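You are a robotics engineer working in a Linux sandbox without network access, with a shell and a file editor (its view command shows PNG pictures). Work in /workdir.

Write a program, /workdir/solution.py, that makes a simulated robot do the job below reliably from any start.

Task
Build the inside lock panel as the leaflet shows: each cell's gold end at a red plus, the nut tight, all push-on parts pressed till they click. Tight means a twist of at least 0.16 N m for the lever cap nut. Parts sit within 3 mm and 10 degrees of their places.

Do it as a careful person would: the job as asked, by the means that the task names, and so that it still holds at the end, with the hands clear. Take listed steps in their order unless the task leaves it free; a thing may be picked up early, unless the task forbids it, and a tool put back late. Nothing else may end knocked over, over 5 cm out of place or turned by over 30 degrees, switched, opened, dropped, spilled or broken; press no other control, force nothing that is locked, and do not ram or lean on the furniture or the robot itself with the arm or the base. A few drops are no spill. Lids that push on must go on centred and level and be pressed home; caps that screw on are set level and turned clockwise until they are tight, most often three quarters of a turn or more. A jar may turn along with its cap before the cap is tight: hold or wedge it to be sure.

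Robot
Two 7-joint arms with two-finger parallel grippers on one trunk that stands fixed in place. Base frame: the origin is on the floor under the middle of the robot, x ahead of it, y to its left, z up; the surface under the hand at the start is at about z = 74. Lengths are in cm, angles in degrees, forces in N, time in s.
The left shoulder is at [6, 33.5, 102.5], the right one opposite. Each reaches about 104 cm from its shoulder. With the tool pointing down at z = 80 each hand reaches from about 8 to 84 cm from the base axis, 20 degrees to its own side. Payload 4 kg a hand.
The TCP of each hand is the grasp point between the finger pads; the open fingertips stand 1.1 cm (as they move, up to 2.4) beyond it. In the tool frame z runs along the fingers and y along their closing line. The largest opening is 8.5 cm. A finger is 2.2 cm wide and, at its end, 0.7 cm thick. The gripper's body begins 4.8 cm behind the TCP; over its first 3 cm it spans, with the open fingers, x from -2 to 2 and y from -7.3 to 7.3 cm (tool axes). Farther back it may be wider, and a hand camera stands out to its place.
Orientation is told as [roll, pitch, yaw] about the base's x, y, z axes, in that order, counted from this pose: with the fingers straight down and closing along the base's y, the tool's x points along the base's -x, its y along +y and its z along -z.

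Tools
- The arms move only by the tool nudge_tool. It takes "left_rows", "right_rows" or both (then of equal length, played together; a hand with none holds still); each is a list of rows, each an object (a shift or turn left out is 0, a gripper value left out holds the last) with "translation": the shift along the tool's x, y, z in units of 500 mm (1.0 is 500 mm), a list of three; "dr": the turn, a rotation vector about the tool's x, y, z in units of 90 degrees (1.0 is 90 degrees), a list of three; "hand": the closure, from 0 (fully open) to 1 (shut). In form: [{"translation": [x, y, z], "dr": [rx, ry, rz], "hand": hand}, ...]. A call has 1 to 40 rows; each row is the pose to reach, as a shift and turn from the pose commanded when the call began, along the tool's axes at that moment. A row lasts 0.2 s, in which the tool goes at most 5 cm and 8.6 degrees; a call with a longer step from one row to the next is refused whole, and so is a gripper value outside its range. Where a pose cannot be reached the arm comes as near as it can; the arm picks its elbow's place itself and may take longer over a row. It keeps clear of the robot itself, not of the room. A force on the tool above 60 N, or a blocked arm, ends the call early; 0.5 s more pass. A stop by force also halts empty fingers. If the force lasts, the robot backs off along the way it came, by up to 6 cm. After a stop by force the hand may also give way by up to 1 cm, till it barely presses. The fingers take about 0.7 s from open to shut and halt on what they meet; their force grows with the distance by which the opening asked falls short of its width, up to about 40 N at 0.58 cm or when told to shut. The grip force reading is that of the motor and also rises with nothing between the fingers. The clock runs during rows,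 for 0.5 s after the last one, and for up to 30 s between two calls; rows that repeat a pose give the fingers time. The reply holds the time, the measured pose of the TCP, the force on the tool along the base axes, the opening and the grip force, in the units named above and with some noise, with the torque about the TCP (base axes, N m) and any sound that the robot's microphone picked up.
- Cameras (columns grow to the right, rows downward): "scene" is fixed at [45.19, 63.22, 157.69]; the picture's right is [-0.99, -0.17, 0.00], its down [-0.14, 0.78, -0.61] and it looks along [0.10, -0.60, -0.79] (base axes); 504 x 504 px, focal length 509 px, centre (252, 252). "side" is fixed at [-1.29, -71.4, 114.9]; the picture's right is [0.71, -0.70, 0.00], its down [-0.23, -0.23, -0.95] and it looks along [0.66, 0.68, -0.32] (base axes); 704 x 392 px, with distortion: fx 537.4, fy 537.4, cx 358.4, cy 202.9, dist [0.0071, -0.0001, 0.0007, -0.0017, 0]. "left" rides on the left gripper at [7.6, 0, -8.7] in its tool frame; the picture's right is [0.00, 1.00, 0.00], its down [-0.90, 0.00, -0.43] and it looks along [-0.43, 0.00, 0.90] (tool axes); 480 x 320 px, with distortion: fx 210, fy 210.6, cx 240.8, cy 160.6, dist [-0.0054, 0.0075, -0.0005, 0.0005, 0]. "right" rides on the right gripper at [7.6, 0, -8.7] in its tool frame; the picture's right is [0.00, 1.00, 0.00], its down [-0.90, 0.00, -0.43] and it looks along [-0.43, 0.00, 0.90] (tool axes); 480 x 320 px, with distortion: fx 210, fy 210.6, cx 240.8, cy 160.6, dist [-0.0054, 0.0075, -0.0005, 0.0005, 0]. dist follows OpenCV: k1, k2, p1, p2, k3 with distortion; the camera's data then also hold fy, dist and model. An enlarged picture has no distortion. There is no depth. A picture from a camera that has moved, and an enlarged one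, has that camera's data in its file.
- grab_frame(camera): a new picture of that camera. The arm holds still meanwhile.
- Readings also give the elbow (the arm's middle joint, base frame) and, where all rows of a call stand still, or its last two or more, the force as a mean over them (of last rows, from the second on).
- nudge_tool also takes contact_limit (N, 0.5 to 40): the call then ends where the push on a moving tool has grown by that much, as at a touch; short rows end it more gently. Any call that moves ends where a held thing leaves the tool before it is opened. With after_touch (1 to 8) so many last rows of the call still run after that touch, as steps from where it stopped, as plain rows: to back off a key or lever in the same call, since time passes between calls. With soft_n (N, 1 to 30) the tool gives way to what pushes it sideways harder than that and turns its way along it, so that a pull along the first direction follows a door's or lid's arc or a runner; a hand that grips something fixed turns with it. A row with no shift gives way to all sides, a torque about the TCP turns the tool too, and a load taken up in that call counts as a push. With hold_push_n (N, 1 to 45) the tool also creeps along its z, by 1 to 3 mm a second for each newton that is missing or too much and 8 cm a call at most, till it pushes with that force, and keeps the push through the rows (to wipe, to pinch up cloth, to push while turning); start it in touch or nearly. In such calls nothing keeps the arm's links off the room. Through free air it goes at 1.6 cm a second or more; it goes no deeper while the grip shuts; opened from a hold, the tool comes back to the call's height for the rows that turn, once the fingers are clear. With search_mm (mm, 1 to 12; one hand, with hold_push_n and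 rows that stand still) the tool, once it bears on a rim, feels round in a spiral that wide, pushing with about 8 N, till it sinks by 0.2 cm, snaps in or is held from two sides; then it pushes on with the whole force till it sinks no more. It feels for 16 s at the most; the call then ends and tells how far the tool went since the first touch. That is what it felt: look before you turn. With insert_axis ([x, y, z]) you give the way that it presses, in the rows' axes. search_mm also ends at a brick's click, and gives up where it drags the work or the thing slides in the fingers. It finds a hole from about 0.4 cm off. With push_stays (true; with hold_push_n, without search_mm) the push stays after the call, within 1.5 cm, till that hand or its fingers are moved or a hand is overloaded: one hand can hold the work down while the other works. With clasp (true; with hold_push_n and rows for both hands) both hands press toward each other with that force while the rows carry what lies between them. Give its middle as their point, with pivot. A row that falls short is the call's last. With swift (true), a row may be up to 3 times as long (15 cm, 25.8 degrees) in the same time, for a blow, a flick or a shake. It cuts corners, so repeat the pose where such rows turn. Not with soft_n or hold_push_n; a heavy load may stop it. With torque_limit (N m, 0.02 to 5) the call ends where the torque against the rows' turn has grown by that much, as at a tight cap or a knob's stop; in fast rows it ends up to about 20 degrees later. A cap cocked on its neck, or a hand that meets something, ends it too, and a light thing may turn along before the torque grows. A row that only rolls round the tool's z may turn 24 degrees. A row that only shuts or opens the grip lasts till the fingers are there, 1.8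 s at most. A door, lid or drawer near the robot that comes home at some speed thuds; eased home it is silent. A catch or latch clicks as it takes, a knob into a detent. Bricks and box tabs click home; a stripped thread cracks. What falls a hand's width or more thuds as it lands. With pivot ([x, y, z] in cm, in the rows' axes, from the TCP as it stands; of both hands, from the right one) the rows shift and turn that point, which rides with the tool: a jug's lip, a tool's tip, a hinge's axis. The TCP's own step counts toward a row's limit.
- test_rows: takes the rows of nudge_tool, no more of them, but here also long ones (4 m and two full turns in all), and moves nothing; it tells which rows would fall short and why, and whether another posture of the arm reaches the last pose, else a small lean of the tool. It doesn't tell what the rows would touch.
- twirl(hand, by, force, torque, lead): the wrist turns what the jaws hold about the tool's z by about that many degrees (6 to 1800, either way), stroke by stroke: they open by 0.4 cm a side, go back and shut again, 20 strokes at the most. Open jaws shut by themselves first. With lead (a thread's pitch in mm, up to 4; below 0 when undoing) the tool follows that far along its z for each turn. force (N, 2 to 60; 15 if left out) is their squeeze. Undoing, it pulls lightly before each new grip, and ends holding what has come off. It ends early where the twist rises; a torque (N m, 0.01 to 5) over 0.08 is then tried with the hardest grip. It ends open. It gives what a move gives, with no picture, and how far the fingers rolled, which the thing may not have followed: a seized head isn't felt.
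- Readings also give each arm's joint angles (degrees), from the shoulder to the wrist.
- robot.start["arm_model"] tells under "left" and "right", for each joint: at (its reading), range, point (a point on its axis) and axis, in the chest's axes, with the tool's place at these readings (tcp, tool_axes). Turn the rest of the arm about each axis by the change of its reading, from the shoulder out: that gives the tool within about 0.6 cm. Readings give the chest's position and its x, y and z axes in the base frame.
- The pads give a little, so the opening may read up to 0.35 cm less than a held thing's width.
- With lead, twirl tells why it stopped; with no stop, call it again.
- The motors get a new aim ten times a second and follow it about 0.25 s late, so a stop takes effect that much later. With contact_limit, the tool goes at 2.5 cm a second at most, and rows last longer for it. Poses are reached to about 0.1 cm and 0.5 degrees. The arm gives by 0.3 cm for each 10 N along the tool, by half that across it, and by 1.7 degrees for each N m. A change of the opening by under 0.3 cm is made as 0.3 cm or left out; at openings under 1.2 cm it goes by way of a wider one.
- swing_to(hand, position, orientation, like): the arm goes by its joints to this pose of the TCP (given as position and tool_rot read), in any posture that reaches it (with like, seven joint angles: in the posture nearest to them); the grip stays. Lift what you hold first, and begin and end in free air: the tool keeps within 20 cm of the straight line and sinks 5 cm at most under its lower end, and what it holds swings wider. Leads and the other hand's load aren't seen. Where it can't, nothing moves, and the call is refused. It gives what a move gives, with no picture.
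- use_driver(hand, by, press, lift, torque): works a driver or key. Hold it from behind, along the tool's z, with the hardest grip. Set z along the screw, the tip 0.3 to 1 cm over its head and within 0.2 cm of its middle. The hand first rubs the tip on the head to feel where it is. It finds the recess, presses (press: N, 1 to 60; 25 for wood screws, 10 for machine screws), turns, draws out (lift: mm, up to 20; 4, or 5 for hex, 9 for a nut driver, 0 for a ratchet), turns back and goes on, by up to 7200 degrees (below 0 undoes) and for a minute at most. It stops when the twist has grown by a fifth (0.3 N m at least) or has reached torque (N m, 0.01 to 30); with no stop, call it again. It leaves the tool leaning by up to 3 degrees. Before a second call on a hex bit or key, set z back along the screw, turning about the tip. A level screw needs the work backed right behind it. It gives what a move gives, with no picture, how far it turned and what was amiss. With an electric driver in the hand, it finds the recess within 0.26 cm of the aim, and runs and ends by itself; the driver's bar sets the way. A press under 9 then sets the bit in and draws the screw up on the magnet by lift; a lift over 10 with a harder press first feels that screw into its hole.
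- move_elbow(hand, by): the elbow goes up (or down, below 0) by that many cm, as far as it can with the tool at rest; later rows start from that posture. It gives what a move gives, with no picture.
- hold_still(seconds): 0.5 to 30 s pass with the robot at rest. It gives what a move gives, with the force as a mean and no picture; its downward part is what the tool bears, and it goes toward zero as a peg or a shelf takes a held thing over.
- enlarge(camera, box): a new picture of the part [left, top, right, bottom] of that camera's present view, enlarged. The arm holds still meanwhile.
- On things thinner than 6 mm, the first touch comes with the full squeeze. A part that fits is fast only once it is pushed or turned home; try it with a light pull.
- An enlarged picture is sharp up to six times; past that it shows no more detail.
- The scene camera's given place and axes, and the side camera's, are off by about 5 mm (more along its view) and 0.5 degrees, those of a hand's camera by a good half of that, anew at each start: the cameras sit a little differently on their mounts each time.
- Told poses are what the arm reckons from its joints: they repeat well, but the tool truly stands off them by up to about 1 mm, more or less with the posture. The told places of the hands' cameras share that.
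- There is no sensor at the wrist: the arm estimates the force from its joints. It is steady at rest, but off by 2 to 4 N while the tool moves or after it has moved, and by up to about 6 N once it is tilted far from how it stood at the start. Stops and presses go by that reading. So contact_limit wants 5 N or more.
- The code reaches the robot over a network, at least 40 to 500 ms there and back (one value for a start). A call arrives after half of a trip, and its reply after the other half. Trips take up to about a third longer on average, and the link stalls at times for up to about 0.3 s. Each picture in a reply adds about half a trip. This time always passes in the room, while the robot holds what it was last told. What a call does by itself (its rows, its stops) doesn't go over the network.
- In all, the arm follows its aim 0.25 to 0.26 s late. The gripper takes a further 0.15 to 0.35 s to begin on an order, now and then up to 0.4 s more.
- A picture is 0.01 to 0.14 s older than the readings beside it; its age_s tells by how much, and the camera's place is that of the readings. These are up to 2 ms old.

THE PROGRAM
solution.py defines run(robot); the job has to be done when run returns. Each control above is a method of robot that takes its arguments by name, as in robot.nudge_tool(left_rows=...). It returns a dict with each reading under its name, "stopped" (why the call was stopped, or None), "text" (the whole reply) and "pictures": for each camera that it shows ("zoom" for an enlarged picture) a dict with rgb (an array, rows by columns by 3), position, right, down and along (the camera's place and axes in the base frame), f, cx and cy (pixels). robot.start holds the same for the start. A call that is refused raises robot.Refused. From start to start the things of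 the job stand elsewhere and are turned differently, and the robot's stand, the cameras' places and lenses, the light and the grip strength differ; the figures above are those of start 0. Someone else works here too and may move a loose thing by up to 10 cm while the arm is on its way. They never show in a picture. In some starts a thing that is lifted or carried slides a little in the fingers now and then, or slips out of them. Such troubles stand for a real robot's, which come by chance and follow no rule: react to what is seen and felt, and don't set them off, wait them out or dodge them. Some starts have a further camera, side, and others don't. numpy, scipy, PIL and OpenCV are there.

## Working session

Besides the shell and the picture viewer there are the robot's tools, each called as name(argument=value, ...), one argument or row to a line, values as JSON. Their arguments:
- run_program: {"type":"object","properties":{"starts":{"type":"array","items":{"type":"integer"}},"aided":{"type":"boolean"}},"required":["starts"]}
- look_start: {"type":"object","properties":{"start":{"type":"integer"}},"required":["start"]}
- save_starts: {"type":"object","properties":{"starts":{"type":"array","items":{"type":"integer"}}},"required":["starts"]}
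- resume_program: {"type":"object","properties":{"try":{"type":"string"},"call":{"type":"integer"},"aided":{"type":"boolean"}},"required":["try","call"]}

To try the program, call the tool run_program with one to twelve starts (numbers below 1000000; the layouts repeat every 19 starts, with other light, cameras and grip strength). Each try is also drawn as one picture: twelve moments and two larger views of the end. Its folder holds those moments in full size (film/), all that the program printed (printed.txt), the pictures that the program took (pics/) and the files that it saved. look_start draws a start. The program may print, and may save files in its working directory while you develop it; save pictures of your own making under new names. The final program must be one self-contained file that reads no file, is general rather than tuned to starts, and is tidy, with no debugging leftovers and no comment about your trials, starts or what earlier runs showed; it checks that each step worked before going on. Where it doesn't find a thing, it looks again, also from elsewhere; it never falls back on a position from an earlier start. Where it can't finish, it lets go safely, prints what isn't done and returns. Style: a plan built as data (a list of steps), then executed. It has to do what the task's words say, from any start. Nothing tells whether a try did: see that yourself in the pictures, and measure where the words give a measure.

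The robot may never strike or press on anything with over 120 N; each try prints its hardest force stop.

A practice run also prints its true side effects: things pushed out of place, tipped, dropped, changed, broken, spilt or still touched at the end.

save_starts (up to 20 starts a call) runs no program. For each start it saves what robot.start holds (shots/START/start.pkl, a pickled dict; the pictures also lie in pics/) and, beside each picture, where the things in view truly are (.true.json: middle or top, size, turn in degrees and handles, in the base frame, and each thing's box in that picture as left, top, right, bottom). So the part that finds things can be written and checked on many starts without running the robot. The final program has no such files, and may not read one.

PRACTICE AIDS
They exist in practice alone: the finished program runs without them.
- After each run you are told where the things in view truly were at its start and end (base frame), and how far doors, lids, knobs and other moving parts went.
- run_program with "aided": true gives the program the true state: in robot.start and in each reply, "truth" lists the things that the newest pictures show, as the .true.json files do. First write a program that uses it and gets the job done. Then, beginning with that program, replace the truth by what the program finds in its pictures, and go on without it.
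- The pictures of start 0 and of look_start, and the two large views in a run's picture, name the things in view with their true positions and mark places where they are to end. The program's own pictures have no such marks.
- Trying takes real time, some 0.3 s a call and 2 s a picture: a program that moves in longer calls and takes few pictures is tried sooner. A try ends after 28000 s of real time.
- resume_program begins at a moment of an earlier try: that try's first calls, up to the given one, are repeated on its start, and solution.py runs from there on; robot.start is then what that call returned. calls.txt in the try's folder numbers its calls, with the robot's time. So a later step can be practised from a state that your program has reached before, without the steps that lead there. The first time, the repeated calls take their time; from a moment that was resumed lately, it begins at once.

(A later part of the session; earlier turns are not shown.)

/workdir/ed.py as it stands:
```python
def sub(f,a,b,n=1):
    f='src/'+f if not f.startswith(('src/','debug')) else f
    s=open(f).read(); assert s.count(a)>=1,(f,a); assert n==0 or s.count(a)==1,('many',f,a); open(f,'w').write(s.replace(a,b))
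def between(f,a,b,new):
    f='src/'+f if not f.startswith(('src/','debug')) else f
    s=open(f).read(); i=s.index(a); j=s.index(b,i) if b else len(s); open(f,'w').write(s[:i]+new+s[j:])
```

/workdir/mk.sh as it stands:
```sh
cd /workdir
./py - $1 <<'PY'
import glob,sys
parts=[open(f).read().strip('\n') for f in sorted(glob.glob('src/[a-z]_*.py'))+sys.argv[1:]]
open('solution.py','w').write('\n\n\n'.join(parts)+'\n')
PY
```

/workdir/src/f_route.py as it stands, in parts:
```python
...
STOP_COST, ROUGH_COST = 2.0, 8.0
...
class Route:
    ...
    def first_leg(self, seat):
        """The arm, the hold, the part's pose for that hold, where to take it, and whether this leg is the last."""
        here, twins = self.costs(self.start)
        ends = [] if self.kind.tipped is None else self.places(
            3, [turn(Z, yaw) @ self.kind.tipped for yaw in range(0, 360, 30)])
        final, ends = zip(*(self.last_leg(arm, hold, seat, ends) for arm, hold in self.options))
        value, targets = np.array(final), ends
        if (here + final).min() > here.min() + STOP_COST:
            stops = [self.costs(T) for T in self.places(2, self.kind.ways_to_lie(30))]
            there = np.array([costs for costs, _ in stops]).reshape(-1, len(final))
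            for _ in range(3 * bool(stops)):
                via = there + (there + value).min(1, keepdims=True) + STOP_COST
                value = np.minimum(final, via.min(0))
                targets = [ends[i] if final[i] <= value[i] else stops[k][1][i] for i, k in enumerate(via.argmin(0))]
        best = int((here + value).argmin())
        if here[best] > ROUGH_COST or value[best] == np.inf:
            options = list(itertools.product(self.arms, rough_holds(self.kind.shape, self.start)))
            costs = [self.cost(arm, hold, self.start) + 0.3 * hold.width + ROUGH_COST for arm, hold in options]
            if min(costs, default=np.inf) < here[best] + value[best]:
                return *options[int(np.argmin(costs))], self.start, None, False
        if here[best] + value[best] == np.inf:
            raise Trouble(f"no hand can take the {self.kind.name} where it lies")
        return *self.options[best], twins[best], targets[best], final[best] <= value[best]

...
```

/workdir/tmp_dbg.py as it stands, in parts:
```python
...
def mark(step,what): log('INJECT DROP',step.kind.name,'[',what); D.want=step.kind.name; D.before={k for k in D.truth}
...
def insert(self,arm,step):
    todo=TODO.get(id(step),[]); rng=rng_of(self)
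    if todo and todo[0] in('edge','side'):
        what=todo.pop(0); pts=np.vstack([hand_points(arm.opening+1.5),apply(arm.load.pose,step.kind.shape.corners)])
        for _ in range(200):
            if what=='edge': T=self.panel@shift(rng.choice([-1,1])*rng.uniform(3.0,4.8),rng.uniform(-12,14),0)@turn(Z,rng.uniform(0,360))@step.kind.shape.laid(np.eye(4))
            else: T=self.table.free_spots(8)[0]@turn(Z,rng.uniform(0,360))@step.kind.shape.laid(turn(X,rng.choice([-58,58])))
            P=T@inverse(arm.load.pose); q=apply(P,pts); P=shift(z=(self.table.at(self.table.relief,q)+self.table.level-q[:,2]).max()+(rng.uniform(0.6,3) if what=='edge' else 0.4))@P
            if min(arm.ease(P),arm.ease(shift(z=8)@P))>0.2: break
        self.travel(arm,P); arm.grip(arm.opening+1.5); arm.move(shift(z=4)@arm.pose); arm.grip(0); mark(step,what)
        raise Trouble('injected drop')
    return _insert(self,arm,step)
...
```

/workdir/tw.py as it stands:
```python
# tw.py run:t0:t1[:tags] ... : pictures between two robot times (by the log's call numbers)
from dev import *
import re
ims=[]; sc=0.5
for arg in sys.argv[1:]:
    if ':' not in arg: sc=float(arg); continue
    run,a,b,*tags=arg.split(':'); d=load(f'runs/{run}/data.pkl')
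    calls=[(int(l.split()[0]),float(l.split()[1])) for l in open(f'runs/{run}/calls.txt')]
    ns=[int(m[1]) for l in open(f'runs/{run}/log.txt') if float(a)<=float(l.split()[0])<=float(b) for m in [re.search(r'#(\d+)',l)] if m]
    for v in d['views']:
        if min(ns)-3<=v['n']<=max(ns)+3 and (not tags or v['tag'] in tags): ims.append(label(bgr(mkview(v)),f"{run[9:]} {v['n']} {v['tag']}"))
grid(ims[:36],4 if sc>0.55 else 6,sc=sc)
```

```bash
cd /workdir && awk '$1>256 && $1<620' runs/045_start17/log.txt | grep -E "locate|route|contact_limit': 7|PRINT|picked" | cut -c1-210 | head -32; echo; awk '$1>1142 && $1<1400' runs/045_start12/log.txt | grep -E "locate|route|contact_limit': 7|PRINT|picked|triang" | cut -c1-210 | head -20; ./py tw.py 045_start17:280:320 2>&1 | tail -1
```

```text
  256.4   PRINT Trouble: injected drop.
  270.0         locate cell #120 [-7.95  3.59  0.72] zaxis [ 0.   -0.01  1.  ] 0.94
  270.0   route left w 5.0 fits False tilt 35 cost 5.86 to [-15.    -3.48   0.71  -0.02   0.03 149.93] last False cpu 2.0
  294.8     #130 nudge l {'contact_limit': 7} tip [-8.56  3.12  1.98] F [-1.0, 0.3, 1.2] w 6.07 ['stopped in row 7 (left hand)']
  294.8   PRINT Trouble: the fingers did not get round the cell.
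  316.6         locate cell #140 [-8.04  3.59  0.65] zaxis [ 0.01 -0.02  1.  ] 0.93
  316.6   route left w 5.0 fits False tilt 25 cost 7.42 to [  19.03   23.48    0.7     0.     -0.03 -150.07] last False cpu 2.2
  342.6     #150 nudge l {'contact_limit': 7} tip [-8.23  3.41  1.98] F [0.1, 0.2, 2.8] w 6.07 ['stopped in row 6 (left hand)']
  342.6   PRINT Trouble: the fingers did not get round the cell.
  357.3         locate cell #160 [-8.07  3.59  0.6 ] zaxis [ 0.01 -0.02  1.  ] 0.96
  357.3   route left w 5.0 fits False tilt 35 cost 7.79 to [-14.88  -3.48   0.71  -0.02   0.03 149.93] last False cpu 2.3
  383.1     #170 nudge l {'contact_limit': 7} tip [-8.44  3.2   1.99] F [-1.2, -1.5, 2.3] w 6.07 ['stopped in row 6 (left hand)']
  383.1   PRINT Trouble: the fingers did not get round the cell.
  404.8         locate cell #180 [-8.06  3.61  0.69] zaxis [ 0.01 -0.02  1.  ] 0.88
  404.8   route right w 5.0 fits False tilt 35 cost 7.85 to [ -15.     -3.48    0.71    0.     -0.03 -150.07] last False cpu 2.9
  438.1     #190 nudge r {'contact_limit': 7} tip [-8.52  3.32  1.97] F [0.9, 1.4, 0.7] w 6.1 ['stopped in row 6 (right hand)']
  438.1   PRINT Trouble: the fingers did not get round the cell.
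  459.0         locate cell #200 [-8.07  3.61  0.64] zaxis [ 0.01 -0.01  1.  ] 0.94
  459.0   route right w 5.0 fits False tilt 35 cost 7.51 to [  12.99   -4.39    0.71   -0.01   -0.03 -120.07] last False cpu 2.4
  499.0     #211 nudge r {'contact_limit': 7} tip [-8.58  3.16  1.9 ] F [-0.4, 0.5, 0.3] w 6.1 ['stopped in row 6 (right hand)']
  499.0   PRINT Trouble: the fingers did not get round the cell.
  527.1         locate cell #222 [-8.04  3.61  0.67] zaxis [ 0.01 -0.01  1.  ] 0.92
  527.1   route left w 5.0 fits False tilt 25 cost 7.86 to [  19.03   23.48    0.7     0.     -0.03 -150.07] last False cpu 2.4
  554.2     #232 nudge l {'contact_limit': 7} tip [-8.19  3.35  1.94] F [1.0, -0.7, 0.4] w 6.07 ['stopped in row 7 (left hand)']
  554.2   PRINT Trouble: the fingers did not get round the cell.
  568.3         locate cell #242 [-8.05  3.62  0.67] zaxis [ 0.01 -0.02  1.  ] 0.97
  568.3   route right w 2.8183179973190136 fits False tilt 30 cost 1.67 to None last False cpu 3.5
  604.5     #253 nudge r {'contact_limit': 7} tip [-9.42  4.82  0.48] F [-0.3, 1.4, 0.0] w 3.92 
  606.5   picked w 1.41
  607.9   PRINT Trouble: the cell lay awkwardly, and is put down elsewhere.

 1142.8   PRINT Trouble: injected drop.
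 1156.4       triangulate [10.05 -6.    0.7   0.05 -0.05 96.16] 0.88
 1156.4   route right w 1.42 fits True tilt 0 cost 5.58 to [ -0.   -11.02   2.58   0.     0.   180.  ] last True cpu 0.0
 1170.2     #545 nudge r {'contact_limit': 7} tip [10.11 -6.02  1.04] F [-2.1, -0.5, 3.2] w 2.48 ['stopped in row 9 (right hand)']
 1170.2   PRINT Trouble: the fingers did not get round the cell.
 1189.9       triangulate [10.04 -6.    0.7   0.05 -0.05 96.31] 0.92
 1189.9   route right w 1.42 fits True tilt 0 cost 7.73 to [ -0.   -11.02   2.58   0.     0.   180.  ] last True cpu 2.1
 1210.6     #563 nudge r {'contact_limit': 7} tip [10.25 -5.96  1.05] F [-2.1, -0.5, 0.3] w 2.48 ['stopped in row 9 (right hand)']
 1210.6   PRINT Trouble: the fingers did not get round the cell.
 1226.4         locate cell #574 [10.05 -6.    0.72] zaxis [-0.    0.02  1.  ] 0.91
 1226.4   route right w 1.42 fits True tilt 1 cost 5.1 to [-13.39  -8.48   0.7    0.05  -0.04  89.89] last False cpu 2.2
 1251.6     #582 nudge r {'contact_limit': 7} tip [10.19 -5.9   0.98] F [-1.4, -0.6, 8.0] w 2.51 
 1251.6   PRINT Trouble: the fingers did not get round the cell.
 1270.7         locate cell #593 [10.06 -6.    0.79] zaxis [-0.01  0.05  1.  ] 0.9
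 1270.7   route left w 5.0 fits False tilt 25 cost 4.64 to [-13.39  -8.48   0.7    0.03  -0.08 149.89] last False cpu 1.9
 1305.4     #603 nudge l {'contact_limit': 7} tip [ 9.88 -5.93  0.73] F [-0.9, -0.4, 1.8] w 6.13 
 1307.8   picked w 5.08
 1329.0   route right w 1.42 fits True tilt 0 cost 0.09 to [ -0.   -11.02   2.58   0.     0.   180.  ] last True cpu 0.0
 1356.2     #623 nudge r {'contact_limit': 7} tip [-13.28  -8.51   0.46] F [-1.4, -1.3, 2.6] w 2.48 
 1358.1   picked w 1.4
```

View /workdir/view/m.png

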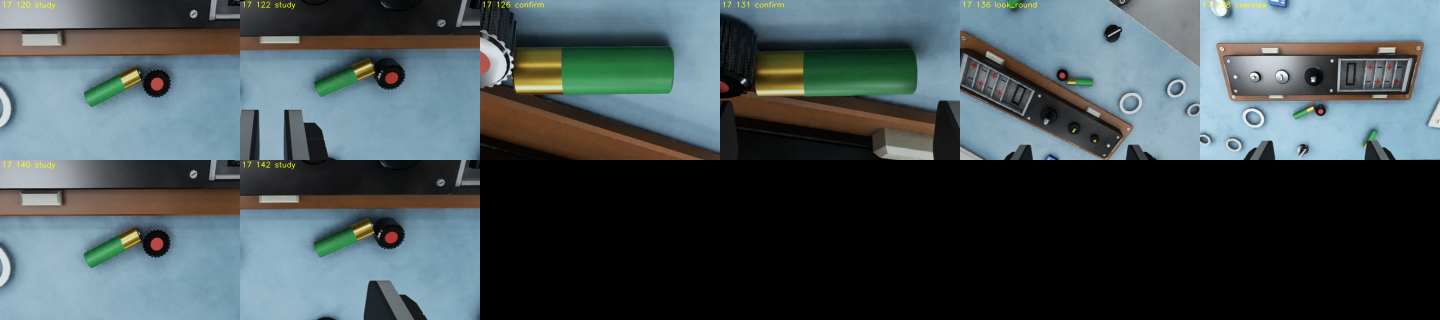

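```bash
cd /workdir && cat > e_tmp.py <<'E'
from ed import *
sub('f_route.py','''        if here[best] > ROUGH_COST or value[best] == np.inf:
''','''        roughness = max(ROUGH_COST - len(self.failed), ROUGH_COST / 2)
        if here[best] > roughness or value[best] == np.inf:
''')
sub('f_route.py','0.3 * hold.width + ROUGH_COST for','0.3 * hold.width + roughness for')
s=open('exp4.py').read().replace('[-58,58]','[-76,76]'); open('exp4.py','w').write(s)
E
./py e_tmp.py; rm e_tmp.py; (cat debug.py exp4.py; echo "SUBSET=[1,2,12]; RECIPE={'cell':['edge','edge'],'paddle lever':['side','side','side','side']}") > tmp_dbg.py; sh mk.sh tmp_dbg.py && ./py -c "import solution"
```

```text
(no output)
```

run_program(
  starts=[17,3,11],
  aided=true,
)

```text
start 17: the program ran to its end; ended at 1594 s after 794 calls; force stops 0; side effects: none; picture: runs/046_start17/film.png
truly, at the start (base frame, cm): large trim ring middle [44.5, 24.9, 74.4], turned -76.0 degrees; medium trim ring middle [37.5, 30.9, 74.4], turned -154.0 degrees; small trim ring middle [39.0, 37.5, 74.4], turned -177.0 degrees; paddle lever middle [58.7, 37.5, 75.2], turned -113.0 degrees; battery cell middle [38.9, -1.7, 74.7], turned 70.0 degrees; battery cell middle [35.9, -20.5, 74.7], turned 15.0 degrees; battery cell middle [49.3, -23.6, 75.1], turned -128.0 degrees; battery cell middle [34.2, -33.2, 74.7], turned 30.0 degrees; lever cap nut middle [64.7, 26.5, 74.7], turned 100.0 degrees; turn piece middle [35.9, 14.4, 75.0], turned -123.0 degrees; privacy button middle [46.4, 10.1, 74.8], turned 8.0 degrees; lamp lens middle [67.4, -8.0, 74.6], turned -177.0 degrees; radio module middle [66.7, 16.9, 74.5], turned -98.0 degrees; cell bay cover middle [58.6, -28.8, 74.6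], turned -112.0 degrees; cell rest middle [44.3, -24.4, 74.5], turned -99.0 degrees; inside panel shell middle [54.0, 10.0, 78.1], turned -90.0 degrees
truly, at the end (base frame, cm): large trim ring middle [44.5, 24.9, 74.4], turned -76.0 degrees; medium trim ring middle [37.5, 30.9, 74.4], turned -154.0 degrees; small trim ring middle [39.0, 37.5, 74.4], turned -177.0 degrees; paddle lever middle [49.6, 11.1, 79.4], turned -90.0 degrees; battery cell middle [38.9, -1.7, 74.7], turned 70.0 degrees; battery cell middle [54.1, -2.9, 76.6], turned -90.0 degrees; battery cell middle [49.3, -23.6, 75.1], turned -128.0 degrees; battery cell middle [54.1, -4.8, 76.6], turned -90.0 degrees; lever cap nut middle [64.7, 26.5, 74.7], turned 100.0 degrees; turn piece middle [35.9, 14.4, 75.0], turned -123.0 degrees; privacy button middle [46.4, 10.1, 74.8], turned 8.0 degrees; lamp lens middle [67.4, -8.0, 74.6], turned -177.0 degrees; radio module middle [66.7, 16.9, 74.5], turned -98.0 degrees; cell bay cover middle [58.6, -28.8, 74.6], turned -112.0 degrees; cell rest middle [44.3, -24.4, 74.5], turned -99.0 degrees

start 3: the program ran to its end; ended at 1943 s after 943 calls; force stops 0; side effects: aa cell on the floor; picture: runs/046_start3/film.png
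truly, at the start (base frame, cm): large trim ring middle [63.9, 35.4, 74.4], turned 91.0 degrees; medium trim ring middle [44.9, 23.8, 74.4], turned -135.0 degrees; small trim ring middle [52.4, 37.8, 74.4], turned 113.0 degrees; paddle lever middle [74.3, 42.0, 75.2], turned 65.0 degrees; battery cell middle [47.6, -7.7, 74.7], turned -32.0 degrees; battery cell middle [41.5, -14.7, 74.7], turned 119.0 degrees; battery cell middle [58.0, -33.5, 74.7], turned -80.0 degrees; battery cell middle [41.0, -31.0, 74.7], turned 27.0 degrees; lever cap nut middle [59.0, 28.1, 74.7], turned 147.0 degrees; turn piece middle [54.6, 45.7, 75.0], turned 37.0 degrees; privacy button middle [44.5, 0.6, 74.8], turned -158.0 degrees; lamp lens middle [46.9, 32.1, 74.6], turned -34.0 degrees; radio module middle [76.8, -20.3, 74.5], turned -7.0 degrees; cell bay cover middle [61.4, -24.3, 74.6], turned -90.0 degrees; cell rest middle [47.5, -27.0, 74.5], turned -90.0 degrees; inside panel shell middle [59.0, 5.0, 78.1], turned -90.0 degrees
truly, at the end (base frame, cm): large trim ring middle [63.9, 35.4, 74.4], turned 91.0 degrees; medium trim ring middle [44.9, 23.8, 74.4], turned -135.0 degrees; small trim ring middle [52.4, 37.8, 74.4], turned 113.0 degrees; paddle lever middle [54.7, 6.1, 79.4], turned -90.0 degrees; battery cell middle [37.6, 6.8, 0.7], turned -153.0 degrees; battery cell middle [59.2, -9.6, 76.6], turned -90.0 degrees; battery cell middle [73.5, 5.2, 74.7], turned -16.0 degrees; battery cell middle [59.2, -7.8, 76.6], turned -90.0 degrees; lever cap nut middle [59.0, 28.1, 74.7], turned 147.0 degrees; turn piece middle [54.6, 45.7, 75.0], turned 37.0 degrees; privacy button middle [44.2, 0.4, 74.8], turned -157.0 degrees; lamp lens middle [46.9, 32.1, 74.6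], turned -34.0 degrees; radio module middle [76.8, -20.3, 74.5], turned -7.0 degrees; cell bay cover middle [61.4, -24.3, 74.6], turned -90.0 degrees; cell rest middle [47.8, -27.9, 74.5], turned -92.0 degrees

start 11: the program ran to its end; ended at 1215 s after 600 calls; force stops 0; side effects: none; picture: runs/046_start11/film.png
truly, at the start (base frame, cm): large trim ring middle [51.1, 38.4, 74.4], turned 72.0 degrees; medium trim ring middle [42.4, 27.8, 74.4], turned 16.0 degrees; small trim ring middle [52.6, 14.3, 74.4], turned -45.0 degrees; paddle lever middle [68.0, 20.3, 75.2], turned 18.0 degrees; battery cell middle [44.8, -27.7, 74.7], turned -172.0 degrees; battery cell middle [40.3, -35.9, 74.7], turned 71.0 degrees; battery cell middle [40.1, -45.2, 74.7], turned -63.0 degrees; battery cell middle [46.5, -56.5, 74.7], turned -90.0 degrees; lever cap nut middle [70.4, 11.0, 74.7], turned -1.0 degrees; turn piece middle [48.8, -14.1, 75.0], turned -128.0 degrees; privacy button middle [44.6, 18.1, 74.8], turned 90.0 degrees; lamp lens middle [42.3, -15.5, 74.6], turned -11.0 degrees; radio module middle [47.2, -21.2, 74.5], turned -133.0 degrees; cell bay cover middle [69.7, -27.0, 74.6], turned -97.0 degrees; cell rest middle [47.5, -42.0, 74.5], turned -90.0 degrees; inside panel shell middle [59.0, -10.0, 78.1], turned -90.0 degrees
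truly, at the end (base frame, cm): large trim ring middle [51.1, 38.4, 74.4], turned 72.0 degrees; medium trim ring middle [42.4, 27.8, 74.4], turned 16.0 degrees; small trim ring middle [52.6, 14.3, 74.4], turned -45.0 degrees; paddle lever middle [54.7, -8.9, 79.4], turned -90.0 degrees; battery cell middle [44.8, -27.7, 74.7], turned -172.0 degrees; battery cell middle [59.1, -22.9, 76.6], turned -89.0 degrees; battery cell middle [59.2, -24.7, 76.6], turned 90.0 degrees; battery cell middle [77.7, -6.4, 74.7], turned 174.0 degrees; lever cap nut middle [70.4, 11.0, 74.7], turned -1.0 degrees; turn piece middle [48.6, -14.2, 75.0], turned -126.0 degrees; privacy button middle [44.6, 18.1, 74.8], turned 90.0 degrees; lamp lens middle [42.3, -15.5, 74.6], turned -11.0 degrees; radio module middle [47.2, -21.2, 74.5], turned -133.0 degrees; cell bay cover middle [69.7, -27.1, 74.6], turned -97.0 degrees; cell rest middle [47.5, -42.0, 74.5], turned -90.0 degrees
```

```bash
cd /workdir && sh mk.sh && ./py inj.py 046 all | cut -c1-220; grep -h "PRINT" runs/046_*/log.txt | sed 's/^ *[0-9.]* *//; s/; the commanded.*//' | sort | uniq -c | sort -rn | cut -c1-150
```

```text
== 046_start11
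  cell 221.9 N- x p p !stopped N- x !on N- x p DONE
  cell 531.0 N+ p p again
  cell 634.5 N- x p p DONE
    806.6 PRINT Trouble: swing_to was refused: it found no way there; nothing moved.
    870.0 PRINT Trouble: swing_to was refused: it found no way there; nothing moved.
    935.7 PRINT Trouble: swing_to was refused: it found no way there; nothing moved.
  paddle 1015.6 (4.9 -28.0 1.2) t180 x p p (-4.1 -51.9 1.2) t0 x p DONE
== 046_start17
  cell 211.6 N+ p !elsewhere. x p again
  cell 340.4 N+ p p DONE
  cell 585.6 N+ p p again
  cell 677.6 N- x p DONE
  paddle 847.6 (6.5 44.1 1.2) t180 x p (-9.2 45.1 1.2) t0 x p again
  paddle 977.5 (3.5 44.4 1.4) t89 x !where x !where N- p (23.1 27.7 1.2) t0 x p p again
  paddle 1229.8 (0.1 28.2 1.2) t180 x p p (-1.6 35.2 1.2) t0 x p again
  paddle 1392.3 (4.0 26.5 1.2) t180 x p p (-10.3 34.3 1.2) t0 x p p DONE
== 046_start3
  cell 212.4 N- x !on N- x x p again
  cell 350.3 N- x x !where N- x p !elsewhere. x p !stopped N- x p DONE
  cell 639.1 N- x p !elsewhere. x p again
  cell 751.5 N- x p p DONE
    921.6 PRINT Trouble: the left hand was stopped on its way: stopped (left hand): the held thing left the tool; the commanded pose is now the measured o
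  paddle 972.9 (-11.3 50.7 1.3) t0 x p again
  paddle 1044.2 (12.5 -49.6 1.3) t180 x p p p (-11.5 -48.1 1.6) t3 x p p again
  paddle 1258.6 (-1.7 -46.1 1.5) t89 x p (-6.6 -53.5 1.3) t180 x p p !elsewhere. (13.9 -35.4 1.3) t180 x p !elsewhere. (-14.3 -13.9 1.3) t180 x p p (15.8 49.1 1.3) t0 x p !slipped x p again
  paddle 1694.6 (18.1 38.1 1.3) t180 x p !stopped (15.9 42.9 1.3) t180 x p p (2.0 46.6 1.3) t0 x p DONE
20 drops 0 given up
     20 PRINT Trouble: injected drop.
      3 PRINT Trouble: the cell lay awkwardly, and is put down elsewhere.
      3 PRINT Trouble: swing_to was refused: it found no way there; nothing moved.
      2 PRINT Trouble: the right hand was stopped on its way: stopped (right hand): the held thing left the tool
      2 PRINT Trouble: the paddle lever upside down lay awkwardly, and is put down elsewhere.
      2 PRINT Trouble: the left hand was stopped on its way: stopped (left hand): the held thing left the tool
      2 PRINT Trouble: the fingers did not close on the cell.
      1 PRINT Trouble: the paddle lever upside down is not where it was seen.
      1 PRINT Trouble: the paddle lever on its left side is not where it was seen.
      1 PRINT Trouble: the paddle lever has slipped from the fingers.
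      1 PRINT Trouble: the cell is not where it was seen.
```

```bash
cd /workdir && awk '$1>210 && $1<320' runs/046_start3/log.txt | grep -E "triang|route|contact_limit': 7|PRINT|picked|confirm|INJECT|recognise cell|heard|thud" | cut -c1-170 | head -20; echo; awk '$1>1258 && $1<1560' runs/046_start3/log.txt | grep -E "route|PRINT|TRUTH" | cut -c1-150; ./py tw.py 046_start3:214:262 2>&1 | tail -1
```

```text
  212.4   INJECT DROP cell [ edge
  212.4   PRINT Trouble: injected drop.
  250.7       recognise cell #115 [  13.29   -1.71    0.71   -0.04   -0.08 -121.44] 0.97
  252.8       triangulate [  13.3    -1.71    0.71   -0.04   -0.08 -121.72] 0.86
  252.8   route right w 5.06693337945913 fits False tilt 30 cost 4.21 to None last False cpu 0.5
  261.6       confirm #121 [-0.    0.01  0.  ] 0.99
  267.7     #125 nudge r {'contact_limit': 7} tip [11.59 -1.25  0.81] F [1.6, -0.9, -1.0] w 6.15 
  267.7       confirm #126 [0.05 0.02 0.  ] 0.99
  270.1   PRINT Trouble: the fingers did not close on the cell.
  298.2       recognise cell #137 [  14.44    0.23    0.71   -0.05   -0.07 -106.13] 0.83
  315.0       recognise cell #142 [-11.38 -12.8    0.73  -0.07   0.04  57.57] 0.94
  317.1       triangulate [-11.36 -12.79   0.73  -0.07   0.04  57.69] 0.9
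  317.1   route left w 1.42 fits True tilt 0 cost 0.13 to [ -0.   -14.64   2.58  -0.     0.   180.  ] last True cpu 0.0

 1258.6   PRINT Trouble: injected drop.
 1266.7       TRUTH [ -1.66 -46.09   1.48] tilt 89
 1278.6   route right w 2.35 fits False tilt 35 cost 4.68 to [ -9.17 -53.48   9.53  -0.09 -68.     0.02] last True cpu 0.8
 1336.7       TRUTH [ -6.56 -53.49   1.28] tilt 180
 1349.0   route right w 3.2 fits False tilt 15 cost 0.32 to [ 17.07 -32.88   2.44  90.03 155.83  -0.1 ] last False cpu 0.3
 1384.8   route right w 3.1599999999999966 fits False tilt 20 cost 0.58 to None last False cpu 0.5
 1406.0   PRINT Trouble: the paddle lever upside down lay awkwardly, and is put down elsewhere.
 1429.9       TRUTH [ 13.94 -35.39   1.28] tilt 180
 1441.3   route right w 3.159991424950313 fits False tilt 0 cost 0.05 to None last False cpu 0.5
 1455.7   PRINT Trouble: the paddle lever upside down lay awkwardly, and is put down elsewhere.
 1474.1       TRUTH [-14.26 -13.89   1.28] tilt 180
 1485.5   route left w 3.2 fits False tilt 15 cost 0.76 to [ 14.53  55.41   2.33  46.63 173.83  -0.11] last False cpu 0.4
 1546.8   route left w 3.2 fits False tilt 55 cost 1.31 to [  16.91   50.88    9.39  -69.79  -40.31 -103.38] last True cpu 0.1
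```

View /workdir/view/m.png

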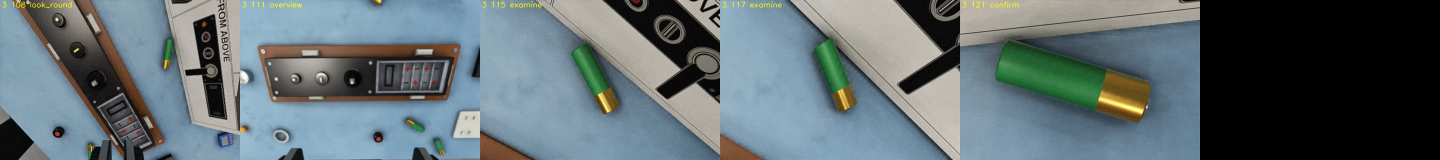

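```bash
cd /workdir && cat > e_tmp.py <<'E'
from ed import *
sub('f_route.py','''        roughness = max(ROUGH_COST - len(self.failed), ROUGH_COST / 2)
        if here[best] > roughness or value[best] == np.inf:
''','''        if here[best] > ROUGH_COST or value[best] == np.inf:
''')
sub('f_route.py','0.3 * hold.width + roughness for','0.3 * hold.width + ROUGH_COST for')
E
./py e_tmp.py; rm e_tmp.py; sh mk.sh && ./py -c "import solution" && awk 'length>120' solution.py; diff /tmp/sol_042.py solution.py; grep -nE "open\(|pickle|truth|DEBUG|log\('" solution.py
```

```text
230,235c230,237
< def lever_may_fall(how, turned, width):
<     """Add a way in which the lever may lie. It is stood on its paddle's end by its hub, to lean over right side up."""
<     rest = LEVER.shape.laid(turned)
<     sides = [(0, width, *apply(rest, (-0.4, 0, 1.16))[:2])]
<     LEVER.fallen.append(Kind(f"{LEVER.name} {how}", LEVER.shape, {"other": [(x, 0, 1.9) for x in range(-9, 2, 2)]}, 360,
<                              (), [(rest, sides)], LEVER.sure, (20,), LEVER.shape.laid(turn(Y, -68))))
---
> def may_flip(kind, how, turned, width, handle, probes, lengthwise=0):
>     """Add a way in which a long part may lie. Stood on one end by a handle at the other, it topples right side up.
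> 
>     lengthwise: the turn about z that brings the handle's end toward x.
>     """
>     rest, tipped = (kind.shape.laid(T @ turn(Z, lengthwise)) for T in (turned, turn(Y, -68)))
>     rests = [(rest, [(0, width, *apply(rest, handle)[:2])])]
>     kind.fallen.append(Kind(f"{kind.name} {how}", kind.shape, probes, kind.period, (), rests, kind.sure, (20,), tipped))
307,309c309,313
< lever_may_fall("upside down", ON_TOP, 3.2)
< lever_may_fall("on its left side", turn(Y, -2.3) @ FRONT, 2.35)
< lever_may_fall("on its right side", turn(Y, -2.3) @ LYING, 2.35)
---
> HUB, PADDLE = (-0.4, 0, 1.16), {"other": [(x, 0, 1.9) for x in range(-9, 2, 2)]}
> may_flip(LEVER, "upside down", ON_TOP, 3.2, HUB, PADDLE)
> may_flip(LEVER, "on its left side", turn(Y, -2.3) @ FRONT, 2.35, HUB, PADDLE)
> may_flip(LEVER, "on its right side", turn(Y, -2.3) @ LYING, 2.35, HUB, PADDLE)
> may_flip(COVER, "upside down", ON_TOP, 5.8, (0, -4.5, 0.6), COVER.probes, 90)
839a844,845
>     if kind is CELL:  # Its roll about its axis makes no difference.
>         T = T @ turn(X, -heading((T[2, 2], T[2, 1])))
1193,1198c1199,1206
<         """The best pose in which to leave the held part on the table."""
<         poses = self.places(3, self.kind.ways_to_lie(30))
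<         costs = [self.cost(arm, hold, T) for T in poses]
<         if min(costs, default=np.inf) == np.inf:
<             raise Trouble(f"there is no room to put the {self.kind.name} down")
<         return poses[int(np.argmin(costs))]
---
>         """The best pose in which to leave the held part on the table: as it rests there, or else as it is held."""
>         as_held = [turn(Z, yaw) @ self.kind.shape.laid(self.start) for yaw in range(0, 360, 30)]
>         for margin, ways in itertools.product((3, 0.5), (self.kind.ways_to_lie(30), as_held)):
>             poses = self.places(margin, ways)
>             costs = [self.cost(arm, hold, T) for T in poses]
>             if min(costs, default=np.inf) < np.inf:
>                 return poses[int(np.argmin(costs))]
>         raise Trouble(f"there is no room to put the {self.kind.name} down")
1202a1211,1213
> WORK_AREA = shift(54, 0, TABLE_HEIGHT)  # The middle of what both hands reach; the panel is looked for round it.
> 
> 
1213,1214c1224,1225
<         self.panel = self.shell = shift(54, 0, TABLE_HEIGHT)
<         self.table = Table(self.panel)
---
>         self.panel = self.shell = WORK_AREA
>         self.table = Table(WORK_AREA)
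1260c1271
<         chart = Chart(self.panel, (32, 40), 4)
---
>         chart = Chart(WORK_AREA, (32, 40), 4)
1263c1274
<                 if self.hover(arm, apply(self.panel, (0, arm.side * y, 0)), 44, [arm.side * 90]):
---
>                 if self.hover(arm, apply(WORK_AREA, (0, arm.side * y, 0)), 44, [arm.side * 90]):
1270,1272c1281,1283
<                     self.polarity = self.read_polarity(panel, arm.look(bay, 7))
<                     if len(self.polarity) == len(SLOTS):
<                         self.panel = panel
---
>                     polarity = self.read_polarity(panel, arm.look(bay, 7))
>                     if len(polarity) == len(SLOTS):
>                         self.panel, self.polarity = panel, polarity
1683,1688c1694,1701
<             try:
<                 if arm is self.busy:
<                     self.let_go(arm, [self.aim])
<                 self.cross(arm, arm.rest)
<             except Trouble as trouble:
<                 print(f"The {arm.name} hand stays where it is, as {trouble}.")
---
>             for _ in range(3):
>                 try:
>                     if arm is self.busy:
>                         self.let_go(arm, [self.aim])
>                     self.cross(arm, arm.rest)
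>                     break
>                 except Trouble as trouble:
>                     print(f"Trouble in taking the {arm.name} hand away: {trouble}.")
```

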